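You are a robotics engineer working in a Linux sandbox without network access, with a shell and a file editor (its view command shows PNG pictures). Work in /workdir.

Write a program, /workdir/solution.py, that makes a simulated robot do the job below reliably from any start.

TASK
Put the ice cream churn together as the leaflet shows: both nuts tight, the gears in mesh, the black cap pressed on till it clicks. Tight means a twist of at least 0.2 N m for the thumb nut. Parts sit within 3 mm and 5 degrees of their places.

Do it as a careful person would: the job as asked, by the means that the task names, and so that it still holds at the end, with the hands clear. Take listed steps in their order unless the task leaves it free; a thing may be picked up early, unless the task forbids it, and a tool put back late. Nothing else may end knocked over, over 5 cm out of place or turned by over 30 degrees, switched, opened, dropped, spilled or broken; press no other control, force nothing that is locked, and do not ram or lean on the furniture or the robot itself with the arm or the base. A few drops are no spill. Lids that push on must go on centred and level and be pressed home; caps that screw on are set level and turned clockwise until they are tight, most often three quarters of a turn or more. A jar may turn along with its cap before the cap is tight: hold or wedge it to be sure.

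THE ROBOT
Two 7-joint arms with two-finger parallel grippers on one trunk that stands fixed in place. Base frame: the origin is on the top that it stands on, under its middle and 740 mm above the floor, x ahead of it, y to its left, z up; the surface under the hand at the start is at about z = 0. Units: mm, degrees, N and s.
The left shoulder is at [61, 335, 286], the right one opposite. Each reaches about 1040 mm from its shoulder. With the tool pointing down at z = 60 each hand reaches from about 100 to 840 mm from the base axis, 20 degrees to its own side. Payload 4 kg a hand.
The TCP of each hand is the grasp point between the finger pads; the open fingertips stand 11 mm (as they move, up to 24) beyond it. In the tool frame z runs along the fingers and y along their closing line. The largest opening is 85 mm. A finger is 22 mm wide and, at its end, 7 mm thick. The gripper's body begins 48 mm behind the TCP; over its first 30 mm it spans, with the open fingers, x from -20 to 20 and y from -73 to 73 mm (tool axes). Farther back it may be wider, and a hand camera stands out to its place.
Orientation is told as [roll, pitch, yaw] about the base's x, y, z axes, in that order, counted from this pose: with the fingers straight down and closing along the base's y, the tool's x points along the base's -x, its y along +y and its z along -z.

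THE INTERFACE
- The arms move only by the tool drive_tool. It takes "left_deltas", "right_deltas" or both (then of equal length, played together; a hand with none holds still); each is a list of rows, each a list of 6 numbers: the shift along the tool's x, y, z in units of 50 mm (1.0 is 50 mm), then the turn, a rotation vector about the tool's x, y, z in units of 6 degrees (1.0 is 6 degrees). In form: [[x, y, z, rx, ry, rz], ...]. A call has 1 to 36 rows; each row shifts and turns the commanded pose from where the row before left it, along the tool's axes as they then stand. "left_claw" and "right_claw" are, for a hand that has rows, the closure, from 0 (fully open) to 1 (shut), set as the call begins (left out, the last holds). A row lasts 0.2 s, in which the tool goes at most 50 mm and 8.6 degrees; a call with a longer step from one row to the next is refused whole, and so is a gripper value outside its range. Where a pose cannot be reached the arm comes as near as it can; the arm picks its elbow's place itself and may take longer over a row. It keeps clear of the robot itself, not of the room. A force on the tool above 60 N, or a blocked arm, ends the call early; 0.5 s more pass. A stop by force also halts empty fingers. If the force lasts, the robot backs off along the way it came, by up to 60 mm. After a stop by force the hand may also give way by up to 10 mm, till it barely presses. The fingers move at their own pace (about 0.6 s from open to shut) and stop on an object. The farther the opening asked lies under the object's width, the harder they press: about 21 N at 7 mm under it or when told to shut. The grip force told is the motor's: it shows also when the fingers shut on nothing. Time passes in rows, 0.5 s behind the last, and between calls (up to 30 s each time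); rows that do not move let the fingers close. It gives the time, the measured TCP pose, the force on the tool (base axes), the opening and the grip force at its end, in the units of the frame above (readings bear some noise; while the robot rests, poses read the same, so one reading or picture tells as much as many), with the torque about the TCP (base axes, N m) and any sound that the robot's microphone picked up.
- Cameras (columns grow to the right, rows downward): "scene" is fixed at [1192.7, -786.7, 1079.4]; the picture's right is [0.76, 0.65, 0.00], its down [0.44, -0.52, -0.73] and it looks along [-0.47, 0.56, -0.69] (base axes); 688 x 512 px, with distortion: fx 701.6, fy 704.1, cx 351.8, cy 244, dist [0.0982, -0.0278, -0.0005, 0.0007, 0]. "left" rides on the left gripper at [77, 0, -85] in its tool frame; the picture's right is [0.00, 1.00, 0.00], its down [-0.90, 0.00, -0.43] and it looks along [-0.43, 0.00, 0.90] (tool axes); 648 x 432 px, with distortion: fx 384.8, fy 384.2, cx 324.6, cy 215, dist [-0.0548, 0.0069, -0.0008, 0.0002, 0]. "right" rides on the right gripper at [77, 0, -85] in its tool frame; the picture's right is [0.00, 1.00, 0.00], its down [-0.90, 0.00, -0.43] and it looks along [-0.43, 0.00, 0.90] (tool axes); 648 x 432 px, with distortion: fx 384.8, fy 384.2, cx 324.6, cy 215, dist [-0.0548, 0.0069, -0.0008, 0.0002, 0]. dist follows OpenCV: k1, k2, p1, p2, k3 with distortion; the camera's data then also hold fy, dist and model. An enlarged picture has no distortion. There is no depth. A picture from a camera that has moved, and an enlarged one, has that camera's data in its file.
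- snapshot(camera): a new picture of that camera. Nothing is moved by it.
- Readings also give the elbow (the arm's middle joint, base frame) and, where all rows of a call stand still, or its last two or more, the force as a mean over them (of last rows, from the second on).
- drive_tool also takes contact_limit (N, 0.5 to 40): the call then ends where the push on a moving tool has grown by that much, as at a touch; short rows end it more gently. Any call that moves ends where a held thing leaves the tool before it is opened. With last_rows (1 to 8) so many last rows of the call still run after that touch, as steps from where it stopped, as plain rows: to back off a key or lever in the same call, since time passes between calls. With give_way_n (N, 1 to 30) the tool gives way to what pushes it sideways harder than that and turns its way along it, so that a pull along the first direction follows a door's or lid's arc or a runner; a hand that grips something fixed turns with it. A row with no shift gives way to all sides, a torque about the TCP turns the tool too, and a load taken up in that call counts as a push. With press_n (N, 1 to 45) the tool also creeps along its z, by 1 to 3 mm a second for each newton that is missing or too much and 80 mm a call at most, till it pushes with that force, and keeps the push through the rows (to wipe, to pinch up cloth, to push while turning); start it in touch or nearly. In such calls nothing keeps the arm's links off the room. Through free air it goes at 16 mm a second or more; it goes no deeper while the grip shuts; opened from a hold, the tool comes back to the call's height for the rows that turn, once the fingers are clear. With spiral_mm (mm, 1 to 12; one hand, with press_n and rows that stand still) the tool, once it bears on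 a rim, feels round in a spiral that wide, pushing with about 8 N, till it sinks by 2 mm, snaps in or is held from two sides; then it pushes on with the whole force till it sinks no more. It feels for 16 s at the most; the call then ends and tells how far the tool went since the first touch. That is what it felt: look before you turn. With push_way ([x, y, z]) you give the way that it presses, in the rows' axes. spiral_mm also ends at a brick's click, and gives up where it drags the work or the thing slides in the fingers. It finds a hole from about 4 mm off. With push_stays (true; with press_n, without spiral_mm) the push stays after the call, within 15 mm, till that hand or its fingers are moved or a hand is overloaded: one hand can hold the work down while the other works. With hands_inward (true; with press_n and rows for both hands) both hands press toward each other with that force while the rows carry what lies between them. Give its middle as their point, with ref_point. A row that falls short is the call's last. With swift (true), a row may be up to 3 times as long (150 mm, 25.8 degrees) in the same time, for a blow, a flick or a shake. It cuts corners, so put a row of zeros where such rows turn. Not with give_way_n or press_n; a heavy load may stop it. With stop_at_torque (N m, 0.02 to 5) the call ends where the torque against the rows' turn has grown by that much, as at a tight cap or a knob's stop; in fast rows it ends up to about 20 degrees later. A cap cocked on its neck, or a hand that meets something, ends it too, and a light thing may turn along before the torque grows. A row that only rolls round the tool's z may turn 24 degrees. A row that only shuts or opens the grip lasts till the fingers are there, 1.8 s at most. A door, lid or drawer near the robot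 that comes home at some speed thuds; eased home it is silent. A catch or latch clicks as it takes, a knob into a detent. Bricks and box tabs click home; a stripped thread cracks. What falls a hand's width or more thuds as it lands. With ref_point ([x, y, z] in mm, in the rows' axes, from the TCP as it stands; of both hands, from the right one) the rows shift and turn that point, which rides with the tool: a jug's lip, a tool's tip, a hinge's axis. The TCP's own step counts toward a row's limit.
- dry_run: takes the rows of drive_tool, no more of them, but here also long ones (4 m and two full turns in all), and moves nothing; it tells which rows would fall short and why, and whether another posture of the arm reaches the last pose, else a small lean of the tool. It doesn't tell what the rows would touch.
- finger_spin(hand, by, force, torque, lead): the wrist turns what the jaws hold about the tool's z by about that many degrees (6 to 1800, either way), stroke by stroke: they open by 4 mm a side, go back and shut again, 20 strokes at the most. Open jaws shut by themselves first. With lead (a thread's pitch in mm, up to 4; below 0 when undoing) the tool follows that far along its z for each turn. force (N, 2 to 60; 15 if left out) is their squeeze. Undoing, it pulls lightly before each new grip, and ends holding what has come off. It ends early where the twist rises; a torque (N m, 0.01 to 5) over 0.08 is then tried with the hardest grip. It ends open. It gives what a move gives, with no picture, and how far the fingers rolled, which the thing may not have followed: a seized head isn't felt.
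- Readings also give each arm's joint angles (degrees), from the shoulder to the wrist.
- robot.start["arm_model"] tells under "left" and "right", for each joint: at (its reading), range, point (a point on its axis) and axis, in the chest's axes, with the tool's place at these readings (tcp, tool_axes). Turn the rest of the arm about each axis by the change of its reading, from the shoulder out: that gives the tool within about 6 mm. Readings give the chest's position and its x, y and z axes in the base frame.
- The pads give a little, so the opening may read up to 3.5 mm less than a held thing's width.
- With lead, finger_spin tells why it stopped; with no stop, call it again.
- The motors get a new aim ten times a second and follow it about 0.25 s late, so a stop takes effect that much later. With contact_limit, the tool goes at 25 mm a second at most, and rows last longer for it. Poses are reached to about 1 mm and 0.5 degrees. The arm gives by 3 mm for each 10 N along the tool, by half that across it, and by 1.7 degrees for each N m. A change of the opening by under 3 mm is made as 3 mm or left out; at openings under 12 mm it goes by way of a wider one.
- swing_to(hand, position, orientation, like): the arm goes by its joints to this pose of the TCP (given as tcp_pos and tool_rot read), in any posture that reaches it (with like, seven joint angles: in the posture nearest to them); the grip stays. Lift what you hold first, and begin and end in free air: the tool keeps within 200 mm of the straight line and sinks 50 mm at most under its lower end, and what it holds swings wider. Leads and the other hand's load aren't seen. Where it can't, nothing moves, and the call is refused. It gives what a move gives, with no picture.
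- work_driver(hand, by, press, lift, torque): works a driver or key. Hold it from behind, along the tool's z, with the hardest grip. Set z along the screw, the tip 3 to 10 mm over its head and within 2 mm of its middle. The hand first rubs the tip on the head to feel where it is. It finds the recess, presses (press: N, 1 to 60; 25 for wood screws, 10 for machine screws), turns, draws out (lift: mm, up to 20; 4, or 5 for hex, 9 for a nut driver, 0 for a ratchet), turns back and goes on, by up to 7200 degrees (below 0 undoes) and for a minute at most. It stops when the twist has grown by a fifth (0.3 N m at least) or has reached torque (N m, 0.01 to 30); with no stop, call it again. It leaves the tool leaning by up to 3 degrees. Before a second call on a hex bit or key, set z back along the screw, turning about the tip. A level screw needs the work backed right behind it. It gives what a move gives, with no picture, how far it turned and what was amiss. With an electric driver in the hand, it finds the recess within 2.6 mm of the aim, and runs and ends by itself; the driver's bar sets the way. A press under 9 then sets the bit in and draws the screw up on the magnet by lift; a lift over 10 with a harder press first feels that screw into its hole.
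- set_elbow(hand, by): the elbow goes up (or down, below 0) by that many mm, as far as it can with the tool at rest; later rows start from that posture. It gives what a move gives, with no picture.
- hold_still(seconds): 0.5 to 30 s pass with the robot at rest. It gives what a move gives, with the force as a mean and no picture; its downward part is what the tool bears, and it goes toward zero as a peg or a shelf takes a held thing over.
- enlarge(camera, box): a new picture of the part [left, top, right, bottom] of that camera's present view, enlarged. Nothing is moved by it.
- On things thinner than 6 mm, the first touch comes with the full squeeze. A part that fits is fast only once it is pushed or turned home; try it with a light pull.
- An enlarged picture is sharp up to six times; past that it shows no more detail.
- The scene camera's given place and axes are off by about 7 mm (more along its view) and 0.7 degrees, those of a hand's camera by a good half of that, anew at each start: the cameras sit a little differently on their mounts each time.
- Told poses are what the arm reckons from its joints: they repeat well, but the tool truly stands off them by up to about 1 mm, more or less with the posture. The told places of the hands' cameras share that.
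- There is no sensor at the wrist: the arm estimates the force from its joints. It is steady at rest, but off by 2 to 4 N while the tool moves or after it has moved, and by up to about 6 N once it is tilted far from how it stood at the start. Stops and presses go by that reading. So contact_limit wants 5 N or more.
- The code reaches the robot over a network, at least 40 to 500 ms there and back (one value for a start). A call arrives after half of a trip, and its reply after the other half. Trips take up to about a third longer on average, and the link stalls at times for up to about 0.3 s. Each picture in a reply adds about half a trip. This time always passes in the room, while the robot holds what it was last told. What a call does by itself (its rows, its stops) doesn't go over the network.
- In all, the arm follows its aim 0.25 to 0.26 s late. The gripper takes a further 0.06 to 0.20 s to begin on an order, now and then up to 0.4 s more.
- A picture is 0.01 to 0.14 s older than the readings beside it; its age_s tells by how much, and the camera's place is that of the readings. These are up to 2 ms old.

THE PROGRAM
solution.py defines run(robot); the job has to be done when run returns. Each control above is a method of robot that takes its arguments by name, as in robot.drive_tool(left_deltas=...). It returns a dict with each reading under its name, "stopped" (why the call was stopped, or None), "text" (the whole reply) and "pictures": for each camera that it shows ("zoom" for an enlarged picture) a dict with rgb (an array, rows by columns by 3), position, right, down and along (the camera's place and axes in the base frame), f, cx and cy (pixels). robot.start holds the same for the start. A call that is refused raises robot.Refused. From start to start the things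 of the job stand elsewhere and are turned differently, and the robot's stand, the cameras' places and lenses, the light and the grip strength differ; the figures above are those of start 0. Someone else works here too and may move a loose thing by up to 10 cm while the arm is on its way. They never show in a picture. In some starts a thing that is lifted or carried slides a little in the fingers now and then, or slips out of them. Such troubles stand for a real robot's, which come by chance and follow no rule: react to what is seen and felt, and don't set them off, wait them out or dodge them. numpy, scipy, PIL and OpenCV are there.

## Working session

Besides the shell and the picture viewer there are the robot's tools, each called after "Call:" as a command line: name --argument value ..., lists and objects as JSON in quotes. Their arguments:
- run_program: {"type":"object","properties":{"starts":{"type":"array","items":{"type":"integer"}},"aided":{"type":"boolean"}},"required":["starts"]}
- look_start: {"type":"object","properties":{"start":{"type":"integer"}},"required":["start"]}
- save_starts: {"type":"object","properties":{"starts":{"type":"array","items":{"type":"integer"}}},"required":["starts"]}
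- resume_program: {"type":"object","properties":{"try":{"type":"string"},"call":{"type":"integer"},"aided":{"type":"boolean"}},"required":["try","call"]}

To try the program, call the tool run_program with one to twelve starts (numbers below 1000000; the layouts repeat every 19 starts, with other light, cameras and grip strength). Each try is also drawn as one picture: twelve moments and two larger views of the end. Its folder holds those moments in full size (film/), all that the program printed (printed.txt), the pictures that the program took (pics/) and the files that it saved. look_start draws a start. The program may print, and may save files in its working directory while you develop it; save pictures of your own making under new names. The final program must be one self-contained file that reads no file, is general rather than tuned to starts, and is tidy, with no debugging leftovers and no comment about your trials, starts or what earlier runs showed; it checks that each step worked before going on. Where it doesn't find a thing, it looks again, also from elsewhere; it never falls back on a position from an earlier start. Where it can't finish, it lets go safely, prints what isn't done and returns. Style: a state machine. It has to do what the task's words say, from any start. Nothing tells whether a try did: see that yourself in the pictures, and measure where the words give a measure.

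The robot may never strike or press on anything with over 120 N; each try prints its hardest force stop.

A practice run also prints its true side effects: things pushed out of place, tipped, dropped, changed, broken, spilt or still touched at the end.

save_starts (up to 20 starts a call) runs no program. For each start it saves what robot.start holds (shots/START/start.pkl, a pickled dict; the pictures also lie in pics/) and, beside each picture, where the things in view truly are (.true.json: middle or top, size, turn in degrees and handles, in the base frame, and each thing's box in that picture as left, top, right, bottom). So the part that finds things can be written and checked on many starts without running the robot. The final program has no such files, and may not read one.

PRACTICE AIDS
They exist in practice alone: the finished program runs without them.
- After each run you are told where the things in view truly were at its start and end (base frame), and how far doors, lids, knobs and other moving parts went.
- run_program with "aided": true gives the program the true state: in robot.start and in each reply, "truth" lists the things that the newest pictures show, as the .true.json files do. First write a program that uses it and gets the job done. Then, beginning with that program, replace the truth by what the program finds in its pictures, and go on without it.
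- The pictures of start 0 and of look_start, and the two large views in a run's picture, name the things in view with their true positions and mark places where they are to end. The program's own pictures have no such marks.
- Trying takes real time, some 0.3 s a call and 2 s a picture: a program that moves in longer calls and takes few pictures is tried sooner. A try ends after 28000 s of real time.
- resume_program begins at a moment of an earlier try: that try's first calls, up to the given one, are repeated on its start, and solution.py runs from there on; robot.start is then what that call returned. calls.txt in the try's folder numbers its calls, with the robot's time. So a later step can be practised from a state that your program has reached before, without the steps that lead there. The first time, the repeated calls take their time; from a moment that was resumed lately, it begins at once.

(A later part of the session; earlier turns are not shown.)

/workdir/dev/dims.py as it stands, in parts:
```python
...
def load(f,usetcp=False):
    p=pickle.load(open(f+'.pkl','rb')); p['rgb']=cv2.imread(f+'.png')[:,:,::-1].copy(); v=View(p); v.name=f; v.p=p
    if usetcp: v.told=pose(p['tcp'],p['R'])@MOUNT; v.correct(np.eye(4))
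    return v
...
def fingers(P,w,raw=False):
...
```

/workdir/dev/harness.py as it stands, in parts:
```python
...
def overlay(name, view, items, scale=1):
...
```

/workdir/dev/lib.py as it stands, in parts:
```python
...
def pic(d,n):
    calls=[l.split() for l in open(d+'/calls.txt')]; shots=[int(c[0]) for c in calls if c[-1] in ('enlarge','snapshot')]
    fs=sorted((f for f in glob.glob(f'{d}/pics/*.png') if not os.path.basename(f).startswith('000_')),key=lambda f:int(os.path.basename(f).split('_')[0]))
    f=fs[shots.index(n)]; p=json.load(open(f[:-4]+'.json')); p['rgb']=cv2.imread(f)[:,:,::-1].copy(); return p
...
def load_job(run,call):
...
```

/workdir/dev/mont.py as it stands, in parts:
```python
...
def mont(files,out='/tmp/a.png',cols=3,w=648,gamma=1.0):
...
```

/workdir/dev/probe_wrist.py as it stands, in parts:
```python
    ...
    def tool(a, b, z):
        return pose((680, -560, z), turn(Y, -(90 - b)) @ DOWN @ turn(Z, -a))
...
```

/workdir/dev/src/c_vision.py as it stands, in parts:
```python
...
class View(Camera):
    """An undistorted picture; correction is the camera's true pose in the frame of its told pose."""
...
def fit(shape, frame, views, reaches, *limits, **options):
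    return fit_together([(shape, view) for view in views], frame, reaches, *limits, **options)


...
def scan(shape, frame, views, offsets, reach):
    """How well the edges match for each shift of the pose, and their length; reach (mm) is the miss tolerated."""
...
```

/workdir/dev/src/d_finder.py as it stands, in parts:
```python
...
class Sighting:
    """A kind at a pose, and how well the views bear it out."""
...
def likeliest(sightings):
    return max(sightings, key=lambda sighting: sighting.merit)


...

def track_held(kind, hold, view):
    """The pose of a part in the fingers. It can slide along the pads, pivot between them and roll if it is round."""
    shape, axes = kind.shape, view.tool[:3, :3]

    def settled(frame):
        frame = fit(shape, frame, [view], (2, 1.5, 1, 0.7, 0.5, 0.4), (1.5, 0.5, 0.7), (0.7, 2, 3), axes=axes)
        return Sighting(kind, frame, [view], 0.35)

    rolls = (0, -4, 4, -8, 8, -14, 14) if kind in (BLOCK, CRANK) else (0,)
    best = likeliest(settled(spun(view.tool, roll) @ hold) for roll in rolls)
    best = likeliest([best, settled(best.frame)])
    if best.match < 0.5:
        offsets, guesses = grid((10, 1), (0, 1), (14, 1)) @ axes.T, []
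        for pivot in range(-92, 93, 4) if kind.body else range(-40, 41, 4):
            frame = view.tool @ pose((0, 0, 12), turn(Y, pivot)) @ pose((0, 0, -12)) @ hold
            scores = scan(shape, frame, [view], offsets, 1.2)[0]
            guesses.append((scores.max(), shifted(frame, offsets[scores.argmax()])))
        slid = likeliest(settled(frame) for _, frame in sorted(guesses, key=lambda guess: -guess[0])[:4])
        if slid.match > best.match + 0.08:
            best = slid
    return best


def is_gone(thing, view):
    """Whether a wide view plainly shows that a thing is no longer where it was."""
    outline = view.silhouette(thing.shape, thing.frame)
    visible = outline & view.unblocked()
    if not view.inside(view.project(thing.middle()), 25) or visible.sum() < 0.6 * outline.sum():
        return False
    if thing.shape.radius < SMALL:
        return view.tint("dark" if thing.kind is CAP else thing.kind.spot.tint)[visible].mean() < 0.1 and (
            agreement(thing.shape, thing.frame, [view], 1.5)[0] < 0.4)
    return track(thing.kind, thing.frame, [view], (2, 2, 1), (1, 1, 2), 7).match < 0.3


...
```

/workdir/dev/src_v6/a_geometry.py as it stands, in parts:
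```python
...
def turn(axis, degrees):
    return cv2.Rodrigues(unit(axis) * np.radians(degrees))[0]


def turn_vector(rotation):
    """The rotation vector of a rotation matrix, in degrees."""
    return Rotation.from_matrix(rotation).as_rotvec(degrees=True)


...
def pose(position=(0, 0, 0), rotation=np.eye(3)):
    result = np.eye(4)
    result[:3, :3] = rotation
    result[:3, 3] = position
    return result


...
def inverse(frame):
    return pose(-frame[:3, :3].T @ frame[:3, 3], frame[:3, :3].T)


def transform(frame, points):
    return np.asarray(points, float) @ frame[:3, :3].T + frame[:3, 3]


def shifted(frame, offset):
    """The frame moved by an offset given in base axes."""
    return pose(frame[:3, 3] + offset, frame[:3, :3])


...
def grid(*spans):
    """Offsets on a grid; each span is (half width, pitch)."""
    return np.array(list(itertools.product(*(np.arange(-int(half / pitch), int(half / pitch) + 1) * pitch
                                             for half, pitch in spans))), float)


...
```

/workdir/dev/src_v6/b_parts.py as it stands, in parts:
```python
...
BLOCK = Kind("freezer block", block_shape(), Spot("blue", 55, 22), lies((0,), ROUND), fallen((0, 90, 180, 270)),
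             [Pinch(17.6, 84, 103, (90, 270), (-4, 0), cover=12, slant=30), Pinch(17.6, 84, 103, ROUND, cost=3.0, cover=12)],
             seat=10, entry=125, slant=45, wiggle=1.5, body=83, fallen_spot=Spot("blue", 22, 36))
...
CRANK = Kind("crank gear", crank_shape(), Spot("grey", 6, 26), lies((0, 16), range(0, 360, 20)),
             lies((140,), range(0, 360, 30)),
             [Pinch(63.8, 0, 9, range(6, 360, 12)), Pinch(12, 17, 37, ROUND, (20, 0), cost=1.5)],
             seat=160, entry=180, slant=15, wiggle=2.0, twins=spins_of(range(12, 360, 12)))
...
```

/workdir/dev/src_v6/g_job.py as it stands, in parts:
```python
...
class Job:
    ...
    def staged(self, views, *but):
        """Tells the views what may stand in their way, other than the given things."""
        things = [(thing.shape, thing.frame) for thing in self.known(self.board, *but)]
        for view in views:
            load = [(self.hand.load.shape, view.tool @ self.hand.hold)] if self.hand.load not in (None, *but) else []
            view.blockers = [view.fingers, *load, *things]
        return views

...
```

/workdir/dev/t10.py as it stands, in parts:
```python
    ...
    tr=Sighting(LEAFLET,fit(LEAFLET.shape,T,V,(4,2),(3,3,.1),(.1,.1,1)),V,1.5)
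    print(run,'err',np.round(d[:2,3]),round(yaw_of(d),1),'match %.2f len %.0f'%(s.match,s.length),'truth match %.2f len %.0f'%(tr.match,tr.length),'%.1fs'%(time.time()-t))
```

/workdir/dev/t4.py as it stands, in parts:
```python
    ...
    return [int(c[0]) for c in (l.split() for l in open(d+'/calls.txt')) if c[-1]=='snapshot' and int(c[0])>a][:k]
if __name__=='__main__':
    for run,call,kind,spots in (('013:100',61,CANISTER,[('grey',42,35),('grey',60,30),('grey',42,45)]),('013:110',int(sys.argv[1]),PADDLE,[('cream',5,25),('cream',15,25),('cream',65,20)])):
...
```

View /tmp/a.png

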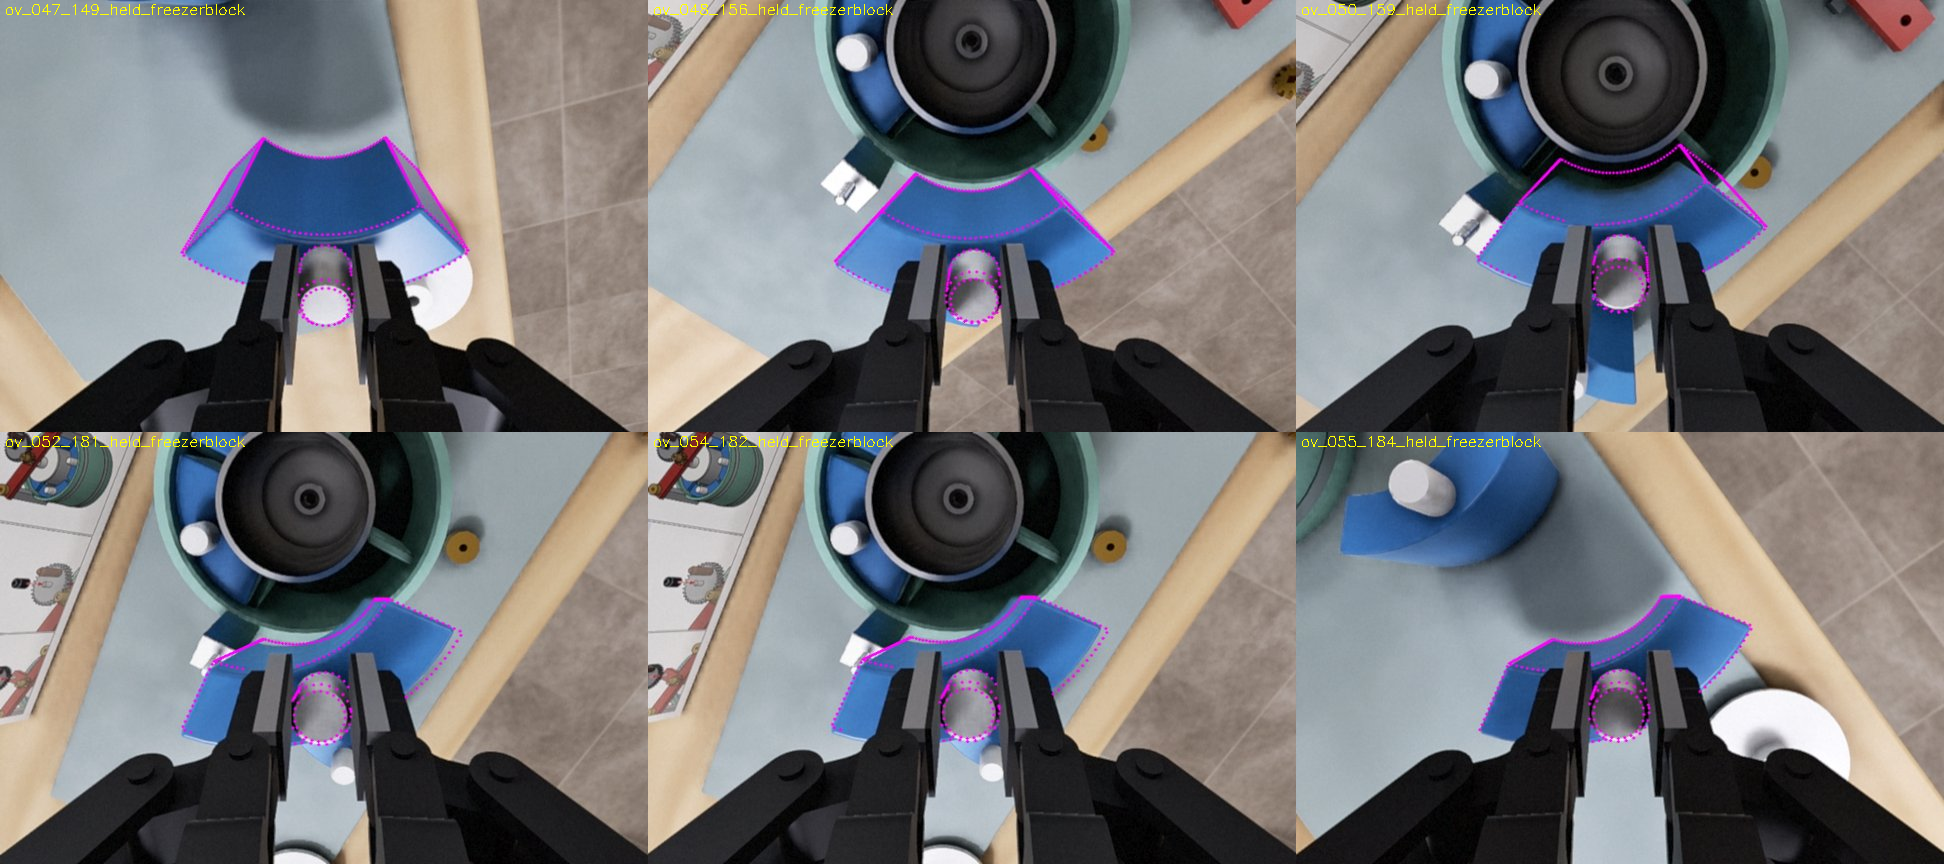

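```bash
cd /workdir/dev; grep -h "HELD" /workdir/runs/01[0138]_start*/log.txt | python3 -c "
import sys,re,collections
D=collections.defaultdict(list)
for l in sys.stdin:
    m=re.search(r'held_(\w+) match ([\d.]+)',l); D[m[1]].append(float(m[2]))
import numpy as np
for k,v in D.items(): print(k,len(v),np.percentile(v,[0,2,5,10,25,50,90]).round(2))
"; for f in /workdir/runs/01[0138]_start*/log.txt; do grep -H "HELD" $f | awk '{ for(i=1;i<=NF;i++) if($i=="match" && $(i+1)<0.47) print }' ; done | sed 's/.workdir.runs.//; s/.log.txt//; s/ r[0-9]* c[0-9]*//' | cut -c1-200
```

```text
canister 105 [0.66 0.69 0.71 0.72 0.75 0.78 0.84]
freezerblock 528 [0.16 0.44 0.48 0.5  0.54 0.59 0.69]
paddle 113 [0.36 0.44 0.49 0.55 0.58 0.61 0.66]
lid 58 [0.67 0.72 0.75 0.77 0.81 0.84 0.89]
bridge 56 [0.6  0.61 0.63 0.64 0.68 0.71 0.78]
thumbnut 165 [0.74 0.79 0.8  0.83 0.87 0.91 0.98]
smallgear 77 [0.6  0.71 0.72 0.74 0.78 0.82 0.88]
crankgear 58 [0.56 0.59 0.65 0.65 0.68 0.74 0.79]
blackcap 76 [0.43 0.49 0.5  0.54 0.59 0.66 0.78]
010_start12:[137 308s] HELD 040_137_held_freezerblock match 0.46 len 250 tool axes d=[-0.88 -0.26  0.56] r=[ 0.12 -0.75  5.42] hold [ -1.13  -0.4  112.09]
011_start20:[203 537s] HELD 060_203_held_paddle match 0.41 len 372 tool axes d=[-2.11  1.08  0.34] r=[-0.4  -0.72  0.54] hold [ -3.39   1.26 168.67]
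011_start21:[126 317s] HELD 035_126_held_freezerblock match 0.44 len 240 tool axes d=[ 0.35  0.44 -0.09] r=[-0.34  0.37 -0.51] hold [ -4.28  -0.36 113.99]
011_start27:[114 336s] HELD 031_114_held_freezerblock match 0.44 len 239 tool axes d=[0.33 0.52 1.07] r=[-0.25  0.9   1.08] hold [ -3.91   0.25 114.32]
011_start36:[365 1192s] HELD 173_365_held_blackcap match 0.43 len 26 tool axes d=[ 0.17 -0.16 -0.12] r=[-0.02 -1.38  0.88] hold [-8.51 -0.45 19.53]
013_start106:[182 492s] HELD 056_182_held_freezerblock match 0.33 len 177 tool axes d=[-68.14  -0.07  23.86] r=[ -0.54 -41.76  -0.69] hold [ -9.58   0.33 123.24]
013_start110:[205 444s] HELD 064_205_held_freezerblock match 0.46 len 250 tool axes d=[-0.67 -0.16  0.77] r=[ 0.1  -0.19 -3.03] hold [ -4.85   0.26 114.53]
018_start113:[224 675s] HELD 074_224_held_freezerblock match 0.25 len 70 tool axes d=[ 0.31 -0.54 -1.2 ] r=[ 0.   -1.9   0.42] hold [-83.16  -0.54  67.96]
018_start113:[226 681s] HELD 075_226_held_freezerblock match 0.20 len 50 tool axes d=[ 0.98 11.73 -0.04] r=[ 0.05 -0.22 -8.17] hold [-82.49  11.73  69.13]
018_start115:[224 715s] HELD 061_224_held_freezerblock match 0.43 len 234 tool axes d=[-0.76 -0.71  0.43] r=[ 0.27 -0.6  -0.12] hold [ -4.76  -0.71 114.34]
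018_start115:[231 729s] HELD 062_231_held_freezerblock match 0.42 len 232 tool axes d=[ 0.62 -0.08  0.01] r=[0.04 0.82 0.15] hold [ -4.14  -0.79 114.36]
018_start116:[159 394s] HELD 050_159_held_freezerblock match 0.35 len 150 tool axes d=[-0.83  1.88 -0.67] r=[-0.32  0.08 -5.25] hold [-26.4    2.83 114.76]
018_start116:[174 477s] HELD 051_174_held_freezerblock match 0.30 len 127 tool axes d=[2.51 3.74 0.83] r=[  0.45   2.43 -11.75] hold [-23.89   6.58 115.59]
018_start116:[181 486s] HELD 052_181_held_freezerblock match 0.44 len 152 tool axes d=[-19.83   0.2  -11.44] r=[ -0.26 -14.97  -1.02] hold [-43.72   6.78 104.15]
018_start116:[182 486s] HELD 054_182_held_freezerblock match 0.44 len 156 tool axes d=[-0.06 -0.77  0.24] r=[ 0.53  0.04 -0.06] hold [-43.78   6.01 104.4 ]
018_start118:[338 812s] HELD 107_338_held_paddle match 0.36 len 52 tool axes d=[0.6  0.17 0.52] r=[-0.07  0.47  0.11] hold [-131.13    0.17  104.45]
018_start121:[335 900s] HELD 114_335_held_paddle match 0.43 len 63 tool axes d=[-0.2   0.43  0.12] r=[ 0.07 -0.03 -0.22] hold [-131.94    0.43  104.05]
018_start122:[188 553s] HELD 056_188_held_freezerblock match 0.43 len 273 tool axes d=[-3.31 -0.06  3.85] r=[-0.55 -5.62  0.27] hold [80.16 -0.06 73.02]
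018_start123:[360 995s] HELD 108_360_held_freezerblock match 0.44 len 236 tool axes d=[-0.8   0.5  -0.38] r=[ 0.   -1.33 -3.93] hold [ -5.95   0.35 114.78]
018_start123:[394 1090s] HELD 119_394_held_freezerblock match 0.16 len 88 tool axes d=[  2.88 -12.36  -1.86] r=[ 0.1   2.54 -8.09] hold [ 86.35 -12.36  67.3 ]
018_start123:[396 1096s] HELD 120_396_held_freezerblock match 0.33 len 22 tool axes d=[   2.49   -0.17 -131.75] r=[ 0.18 71.83 -0.17] hold [ 85.96  -0.17 -62.59]
```

```bash
cd /workdir/dev; cat > t11.py <<'E'
from t4 import *
import re
CASES=[('018:116',159),('018:116',174),('018:116',181),('013:106',182),('018:113',224),('018:113',226),('018:122',188),('018:123',394),('018:123',396),('011:20',203),('011:21',126),('010:12',137),('018:118',338),('018:115',224)]
def held_case(run,n):
    job=load_job(run,n-1); h=job.hand
    d='/workdir/runs/'+run.replace(':','_start')
    v=View(pic(d,n),h.correction,h.width)
    return job,h,job.staged([v],h.load)[0]
if __name__=='__main__':
    ims=[]
    for run,n in CASES:
        job,h,v=held_case(run,n); t=time.time()
        s=track_held(h.load.kind,h.hold,v); H=inverse(v.tool)@s.frame
        print(run,n,'match %.2f len %.0f'%(s.match,s.length),'r',turn_vector(H[:3,:3]@h.hold[:3,:3].T),'hold',H[:3,3],'%.1fs'%(time.time()-t))
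        im=overlay(None,v,[(s.kind.shape,s.frame)]); cv2.putText(im,f'{run} {n} {s.match:.2f}',(5,25),0,.9,(0,255,255),2); ims.append(im)
    mont(ims,cols=5,w=390)
E
python3 t11.py | grep -v loaded
```

```text
018:116 159 match 0.35 len 150 r [-0.32  0.08 -5.25] hold [-26.4    2.83 114.76] 1.2s
018:116 174 match 0.30 len 127 r [  0.45   2.43 -11.75] hold [-23.89   6.58 115.59] 1.1s
018:116 181 match 0.44 len 152 r [ -0.26 -14.97  -1.02] hold [-43.72   6.78 104.15] 1.2s
013:106 182 match 0.57 len 302 r [  0.35 -48.15   1.03] hold [-17.1    0.11 118.83] 1.3s
018:113 224 match 0.25 len 70 r [ 0.   -1.9   0.42] hold [-83.16  -0.54  67.96] 0.8s
018:113 226 match 0.20 len 50 r [ 0.05 -0.22 -8.17] hold [-82.49  11.73  69.13] 0.8s
018:122 188 match 0.43 len 273 r [-0.55 -5.62  0.27] hold [80.16 -0.06 73.02] 1.6s
018:123 394 match 0.16 len 88 r [ 0.1   2.54 -8.09] hold [ 86.35 -12.36  67.3 ] 1.9s
018:123 396 match 0.33 len 22 r [ 0.18 71.83 -0.17] hold [ 85.96  -0.17 -62.59] 1.3s
011:20 203 match 0.64 len 28 r [  0.05 -88.12   0.06] hold [-164.81    0.16    9.99] 1.2s
011:21 126 match 0.44 len 240 r [-0.34  0.37 -0.51] hold [ -4.28  -0.36 113.99] 1.3s
010:12 137 match 0.57 len 311 r [ 0.23 -0.9   6.89] hold [ -1.74  -0.61 113.43] 0.4s
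018:118 338 match 0.36 len 52 r [-0.07  0.47  0.11] hold [-131.13    0.17  104.45] 1.0s
018:115 224 match 0.43 len 234 r [ 0.27 -0.6  -0.12] hold [ -4.76  -0.71 114.34] 1.1s
```

View /tmp/a.png

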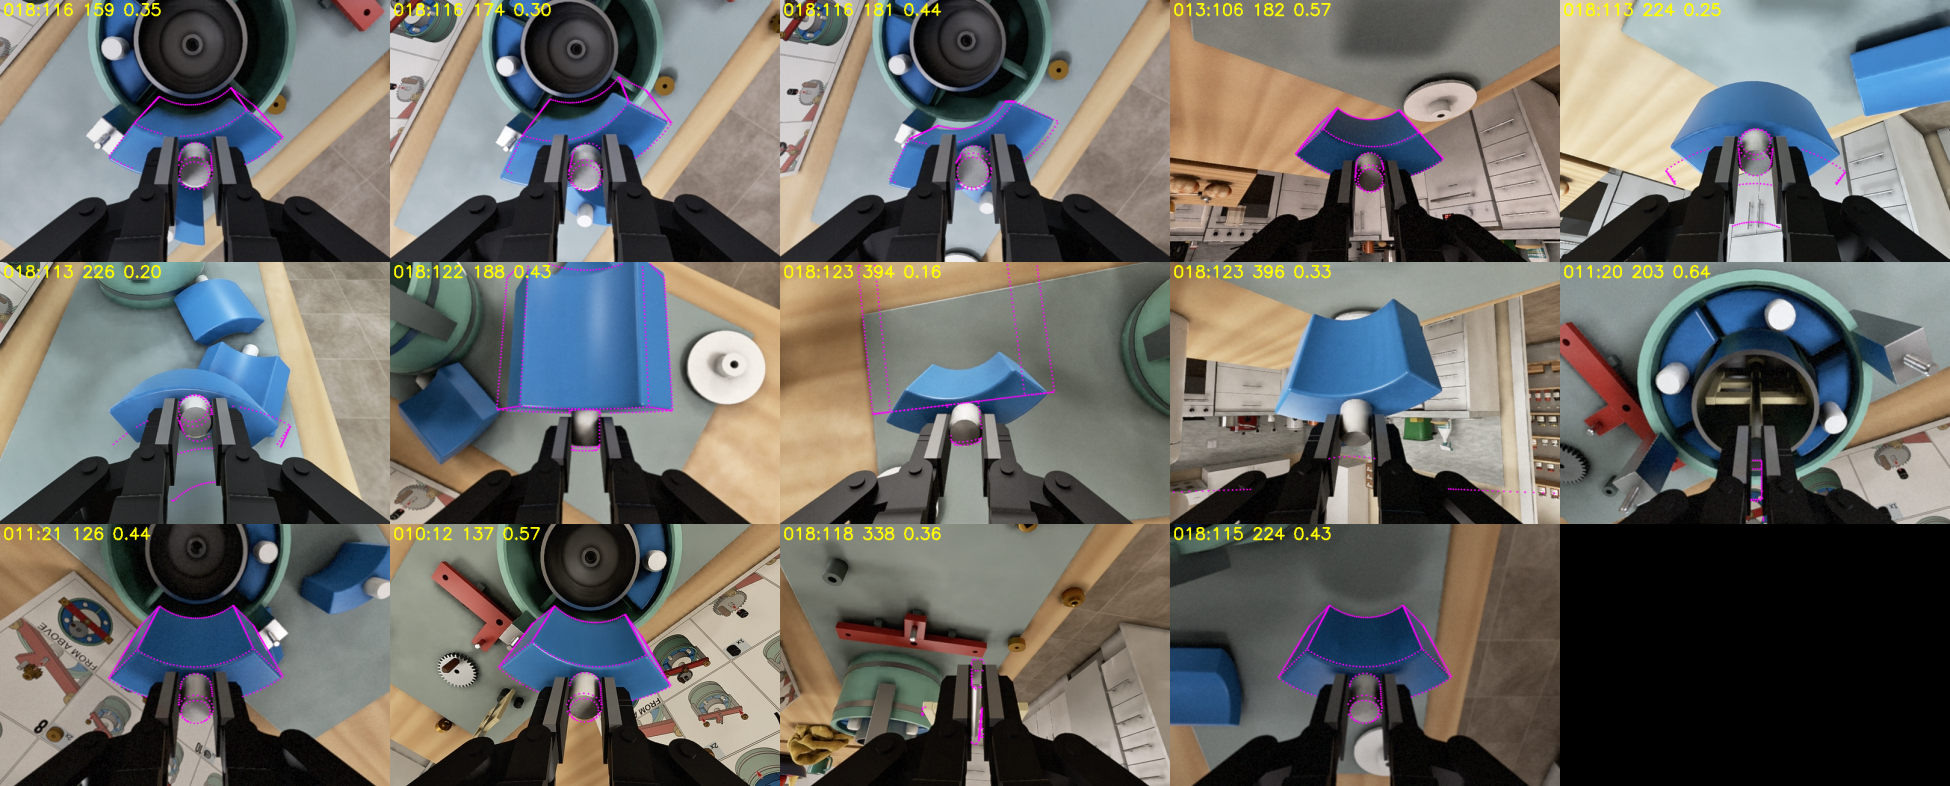

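```bash
cd /workdir/dev; python3 - <<'E'
s=open('src/d_finder.py').read()
i=s.index('def track_held'); j=s.index('def is_gone')
s=s[:i]+'''def track_held(kind, hold, view):
    """The pose of a part in the fingers. It can slide along the pads, pivot between them and roll if it is round."""
    shape, axes, pinched = kind.shape, view.tool[:3, :3], transform(view.tool, (0, 0, 12))

    def turned(pivot, roll):
        frame = view.tool @ hold
        return pose(pinched, turn(axes[:, 1], pivot) @ turn(frame[:3, 2], roll)) @ shifted(frame, -pinched)

    def settled(frame):
        frame = fit(shape, frame, [view], (2, 1.5, 1, 0.7, 0.5, 0.4), (1.5, 0.5, 0.7), (0.7, 2, 3), axes=axes)
        return Sighting(kind, frame, [view], 0.35)

    def best_of(frames):
        best = likeliest(settled(frame) for frame in frames)
        return likeliest([best, settled(best.frame)])

    rolls = (0, -4, 4, -8, 8, -14, 14, -20, 20) if kind in (BLOCK, CRANK) else (0,)
    best = best_of(turned(0, roll) for roll in rolls)
    if best.match > 0.52:
        return best
    offsets, guesses = grid((9, 1), (1, 1), (9, 1.5)) @ axes.T, []
    for pivot, roll in itertools.product(range(-92, 93, 4) if kind.body else range(-40, 41, 4), rolls[:1] + rolls[3:]):
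        scores, length = scan(shape, turned(pivot, roll), [view], offsets, 1.2)
        guesses.append((scores.max() * length ** 0.5, shifted(turned(pivot, roll), offsets[scores.argmax()])))
    slid = best_of(frame for _, frame in sorted(guesses, key=lambda guess: -guess[0])[:8])
    return slid if slid.match > best.match + 0.05 and slid.length > 0.6 * best.length else best


'''+s[j:]
open('src/d_finder.py','w').write(s)
E
python3 t11.py | grep -v loaded
```

```text
018:116 159 match 0.51 len 184 r [ 1.99 -7.76 -4.44] hold [-36.62  -0.4  109.24] 6.0s
018:116 174 match 0.54 len 226 r [  3.71  -6.92 -11.4 ] hold [-36.16   2.   108.03] 4.9s
018:116 181 match 0.46 len 158 r [  0.36 -16.17  -1.34] hold [-45.3    5.92 103.01] 4.3s
013:106 182 match 0.64 len 284 r [  0.65 -48.33   1.49] hold [-16.35  -0.47 117.12] 3.5s
018:113 224 match 0.65 len 278 r [-2.11 57.22  2.14] hold [ -5.47   1.06 118.47] 2.3s
018:113 226 match 0.52 len 208 r [-4.77 43.61  4.92] hold [-28.49   0.19 113.55] 2.4s
018:122 188 match 0.74 len 461 r [-9.79 -5.42 -5.69] hold [77.34  0.4  77.22] 4.2s
018:123 394 match 0.54 len 235 r [ -6.12 -66.64 -11.01] hold [ -9.84   1.45 117.97] 3.3s
018:123 396 match 0.63 len 367 r [ -7.19 -38.65  -8.64] hold [ 38.    -0.78 109.72] 3.2s
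011:20 203 match 0.41 len 372 r [-0.4  -0.72  0.54] hold [ -3.39   1.26 168.67] 1.8s
011:21 126 match 0.44 len 241 r [-0.34  0.37 -0.51] hold [ -4.28  -0.36 113.99] 4.1s
010:12 137 match 0.58 len 311 r [ 0.23 -0.9   6.89] hold [ -1.75  -0.61 113.43] 0.5s
018:118 338 match 0.49 len 75 r [0.14 3.16 0.15] hold [-125.75   -0.22  110.14] 1.3s
018:115 224 match 0.50 len 271 r [0.47 0.39 0.09] hold [ -5.39  -1.03 116.49] 3.3s
```

View /tmp/a.png

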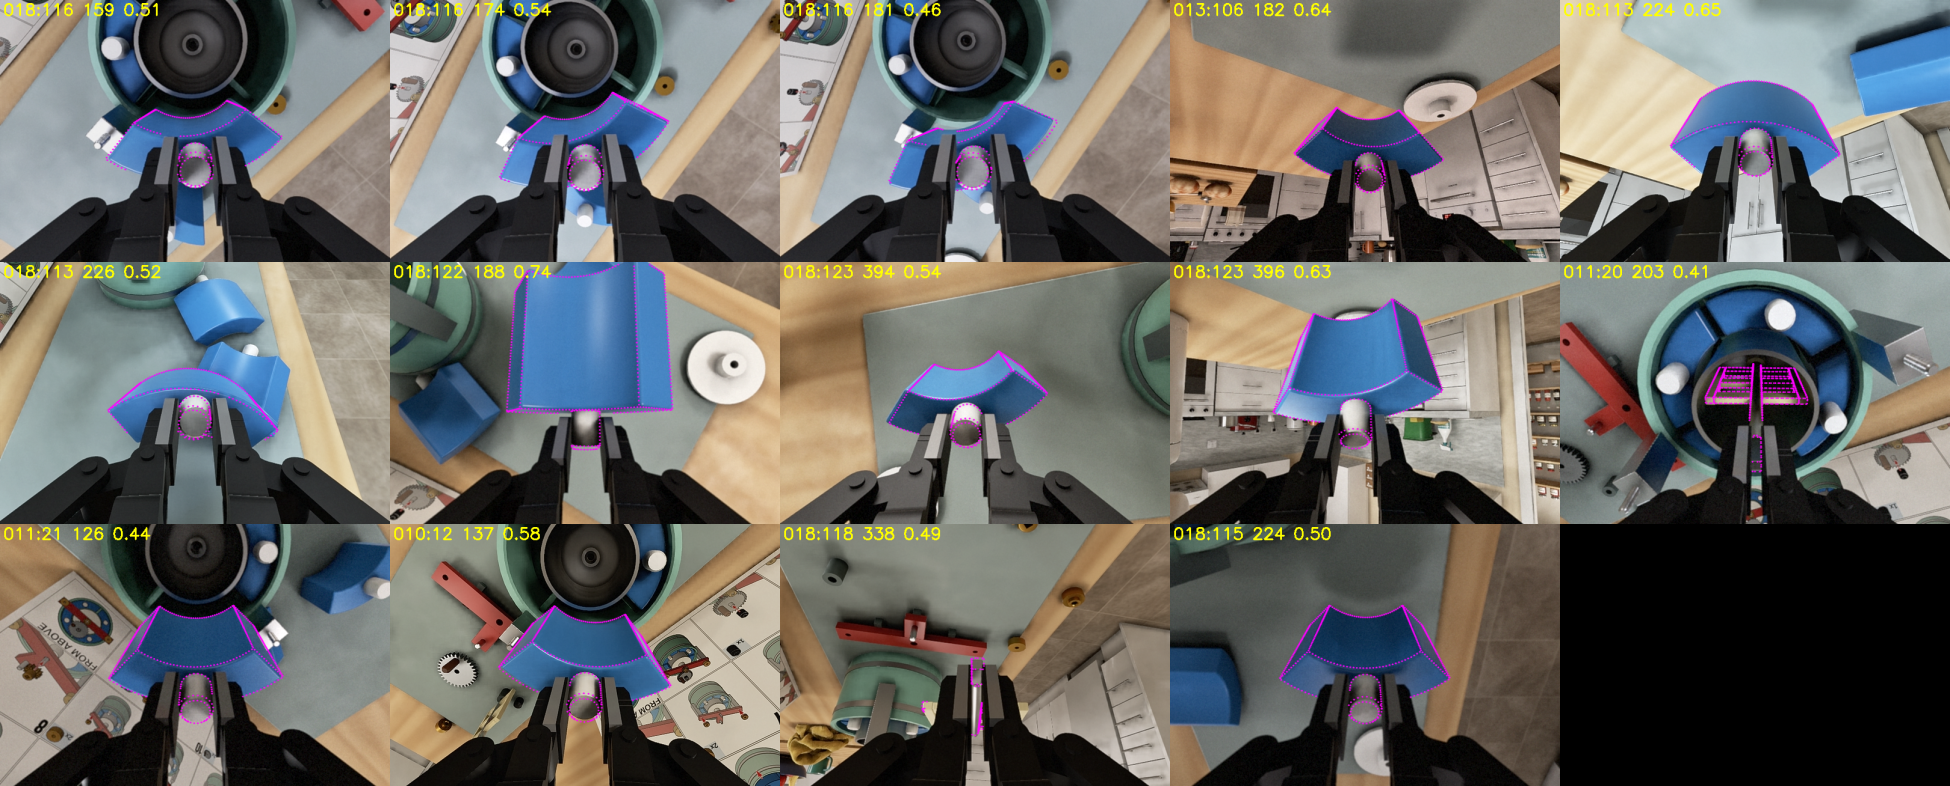

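```bash
cd /workdir/dev; for r in 115 118 122; do echo == $r; grep "TROUBLE\|DROP" /workdir/runs/018_start$r/log.txt | sed 's/ r[0-9]* c[0-9]*//' | cut -c1-120 | uniq -c -f2; done; python3 lv.py 018:122 170 200 a | cut -c1-230
```

```text
== 115
      1 [59 169s] DROP canister rise 37 tilt 11
      1 [62 174s] TROUBLE carry forced drop
      1 [109 411s] TROUBLE survey not every part could be found
      1 [125 472s] TROUBLE approach the canister isn't where it was
      1 [163 574s] DROP freezer block rise 84 tilt 17
      1 [166 579s] TROUBLE carry forced drop
     11 [254 816s] TROUBLE carry no clear way for the left arm
== 118
      1 [62 163s] DROP canister rise 47 tilt 16
      1 [65 168s] TROUBLE carry forced drop
      1 [124 295s] DROP freezer block rise 18 tilt 24
      1 [127 300s] TROUBLE carry forced drop
      1 [184 440s] DROP freezer block rise 16 tilt 16
      1 [187 445s] TROUBLE carry forced drop
      1 [224 540s] TROUBLE carry the freezer block slipped out of the fingers
      1 [240 584s] TROUBLE grasp the freezer block slipped out of the fingers
      1 [282 679s] DROP paddle rise 11 tilt 7
      1 [285 683s] TROUBLE carry forced drop
      1 [321 770s] TROUBLE carry the paddle slipped out of the fingers
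      1 [345 829s] TROUBLE align the paddle can't be put in as it is held
      1 [347 837s] TROUBLE carry the paddle slipped out of the fingers
      1 [371 893s] TROUBLE align the paddle can't be put in as it is held
      6 [372 893s] TROUBLE carry no clear way for the left arm
== 122
      1 [58 170s] DROP canister rise 119 tilt 22
      1 [61 175s] TROUBLE carry forced drop
      1 [121 312s] DROP freezer block rise 56 tilt 27
      1 [124 318s] TROUBLE carry forced drop
      1 [141 377s] DROP freezer block rise 101 tilt 21
      1 [144 383s] TROUBLE carry forced drop
      1 [161 440s] DROP freezer block rise 117 tilt 12
      1 [164 446s] TROUBLE carry forced drop
      1 [178 514s] TROUBLE approach the freezer block has been moved
      1 [233 691s] TROUBLE approach the freezer block isn't where it was
      1 [285 856s] TROUBLE drag no hand could take the freezer block as it lay
      1 [361 1042s] DROP paddle rise 34 tilt 7
      1 [364 1047s] TROUBLE carry forced drop
      1 [399 1135s] TROUBLE grasp the paddle slipped out of the fingers
      9 [417 1184s] TROUBLE carry no clear way for the right arm
170 461s RECOG 048_170_recog_pail [550. 93.33 76.] match 0.50 len 1829 merit 740 (551.7 47.1 9.1 yaw 89.7 tilt 0.5)
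170 461s RECOG pail [596.67 -46.67 76.] match 0.13 len 592 merit -1874 (562.4 -8.1 11.3 yaw 39.6 tilt 5.2)
170 461s TRACK 049 pail match 0.48 len 1730 (550.8 45.2 11.0 yaw 89.6 tilt 0.1) d=[-0.9 -1.95 0.01] r=[0.06 -0.02 -0.11]
170 461s RECOG block [667.33 -132. 66.] match 0.18 len 186 merit -320 (655.4 -151.8 11.7 yaw -15.6 tilt 3.6)
170 461s RECOG block [674.67 -176. 66.] match 0.16 len 158 merit -324 (657.2 -179.5 -0.7 yaw -173.6 tilt 5.5)
170 461s RECOG block [630.67 -161.33 66.] match 0.17 len 168 merit -315 (647.5 -177.7 -0.2 yaw -164.0 tilt 5.8)
170 461s RECOG 052_170_recog_block [682. -144. 33.] match 0.62 len 783 merit 494 (693.7 -110.7 22.4 yaw 155.6 tilt 90.9)
171 485s {n6 claw 0.0} [637.1 -216.7 246.3] [-17.4 9.4 133.6] [-0.6 0.6 -0.3] 85.1 
173 488s {n8 claw 0.0} [594.1 -52.1 243.6] [-10.6 17.2 163.3] [-0.4 -2.3 -0.9] 85.1 
174 488s RECOG 053_174_recog_block [681.23 -161.75 27.11] match 0.57 len 789 merit 431 (692.9 -109.7 22.1 yaw 149.0 tilt 91.8)
174 488s STATE choose block
174 488s TRUTH [(block [679.0 -161.0 30.0] 166.0 90) (block [581.0 -211.0 30.0] -61.0 90) (block [463.0 -60.0 30.0] 162.0 90) (block [510.0 6.0 74.0] -136.0 0)]
174 488s STATE approach plan right block REST from (634.7 -184.8 22.1 yaw 121.9 tilt 89.7) lean 30 grip [-18.16 0. 106.87] goal (542.6 -260.0 11.0 yaw -60.0 tilt 0.0)
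175 511s {n7 claw 0.54} [549.2 -169.9 170.1] [-8.5 24.7 -172.1] [-0.8 -0.9 0.5] 39.6 
177 514s {n8} [521.0 -248.0 79.0] [-3.9 29.4 -154.6] [0.3 -0.9 1.0] 39.6 
178 514s TRACK 054 block match 0.52 len 369 (625.9 -183.6 22.2 yaw 125.7 tilt 89.5) d=[-8.84 1.19 0.13] r=[0.21 0.32 1.44]
178 514s TROUBLE approach the block has been moved
178 514s STATE recover block
179 517s {n8} [502.3 -260.4 118.2] [-3.9 29.4 -154.6] [-0.5 -2.1 2.5] 39.6 
179 517s STATE choose block
179 517s TRUTH [(block [679.0 -161.0 30.0] 166.0 90) (block [581.0 -211.0 30.0] -61.0 90) (block [463.0 -60.0 30.0] 162.0 90) (block [510.0 6.0 74.0] -136.0 0)]
179 517s STATE approach plan right block REST from (625.9 -183.6 22.2 yaw 125.7 tilt 89.5) lean 30 grip [-18.16 0. 106.87] goal (542.6 -260.0 11.0 yaw -60.0 tilt 0.0)
180 538s {n2 claw 0.54} [508.0 -255.3 99.6] [-3.9 29.4 -154.1] [0.3 -2.3 1.8] 39.6 
181 542s set_elbow {hand: right by: 24.14} [508.6 -255.1 99.8] [-4.0 29.4 -154.1] [-0.6 -2.6 1.6] 39.6 
183 544s {n2} [513.5 -248.8 80.6] [-4.5 29.3 -153.3] [0.4 -2.2 -0.4] 39.6 
184 544s TRACK 055 block match 0.52 len 352 (625.4 -183.1 22.4 yaw 127.5 tilt 89.3) d=[-0.41 0.42 0.18] r=[0.39 0.44 0.14]
184 544s STATE grasp block
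185 548s {n12 contact_limit: 6.0} [532.9 -236.5 43.0] [-5.0 29.6 -153.5] [0.4 -1.5 1.0] 39.6 
186 549s {n1 claw 1.0} [532.8 -236.5 42.9] [-5.0 29.5 -153.5] [0.2 -1.7 1.2] 18.0 
187 553s {n15} [531.8 -236.6 178.2] [-5.0 29.3 -153.5] [-0.5 -1.5 -2.5] 17.6 
187 553s STATE carry block
188 553s HELD 056 block match 0.43 len 273 tool axes d=[-3.31 -0.06 3.85] r=[-0.55 -5.62 0.27] hold [80.16 -0.06 73.02]
189 560s {n20} [536.9 -248.8 154.2] [0.0 -54.4 -60.4] [-1.9 -2.1 -3.3] 17.6 
190 562s set_elbow {hand: right by: 53.49} [536.9 -248.9 154.4] [-0.8 -54.4 -59.8] [-1.4 -1.8 -2.3] 17.6 
190 562s STATE set_down block
191 562s HELD 057 block match 0.76 len 38 tool axes d=[-26.24 0.23 -143.32] r=[-0.2 88.32 0.25] hold [53.92 0.17 -70.3]
192 567s {n19 contact_limit: 6.0} [539.5 -253.9 137.8] [178.5 -76.3 120.6] [-1.2 -4.2 -2.4] 17.6 stopped in row 10 (right hand): the arm was blocked (hand on something outside) {the right wrist leant on something up to 26 N:  stop
193 568s {n1 claw 0.69} [539.5 -254.2 137.6] [178.6 -76.3 120.5] [-1.2 -3.6 -2.1] 27.2 {stops so far: 1}
194 570s {n6} [526.8 -233.7 139.2] [178.5 -75.9 120.7] [5.9 -19.4 7.8] 27.2 {the right wrist leant on something up to 26 N:  stops so far: 1}
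195 575s {n22 claw 0.0} [565.0 -203.3 327.0] [-0.4 -0.3 -151.3] [-1.3 -1.4 -0.3] 85.1 {the right wrist leant on something up to 26 N:  stops so far: 1}
197 578s {n8 claw 0.0} [492.8 -363.6 308.0] [-5.1 19.6 177.7] [-0.4 -1.0 0.4] 85.1 {stops so far: 1}
198 578s RECOG block [526.1 -230.69 113.05] match 0.13 len 133 merit -420 (510.5 -231.0 9.0 yaw 91.5 tilt 3.1)
198 578s STATE choose block
198 578s TRUTH [(block [677.0 -160.0 30.0] -14.0 90) (block [511.0 -287.0 30.0] -163.0 90) (block [443.0 -30.0 30.0] -20.0 90) (block [513.0 10.0 74.0] -136.0 0)]
198 578s STATE survey block
199 583s {n10} [638.6 -220.3 381.5] [-0.1 0.1 135.3] [0.3 -1.1 0.2] 85.1 {stops so far: 1}
200 584s {n1 claw 1.0} [638.7 -220.6 381.0] [-0.1 0.1 135.3] [0.2 -1.1 0.1] 0.0 {stops so far: 1}
```

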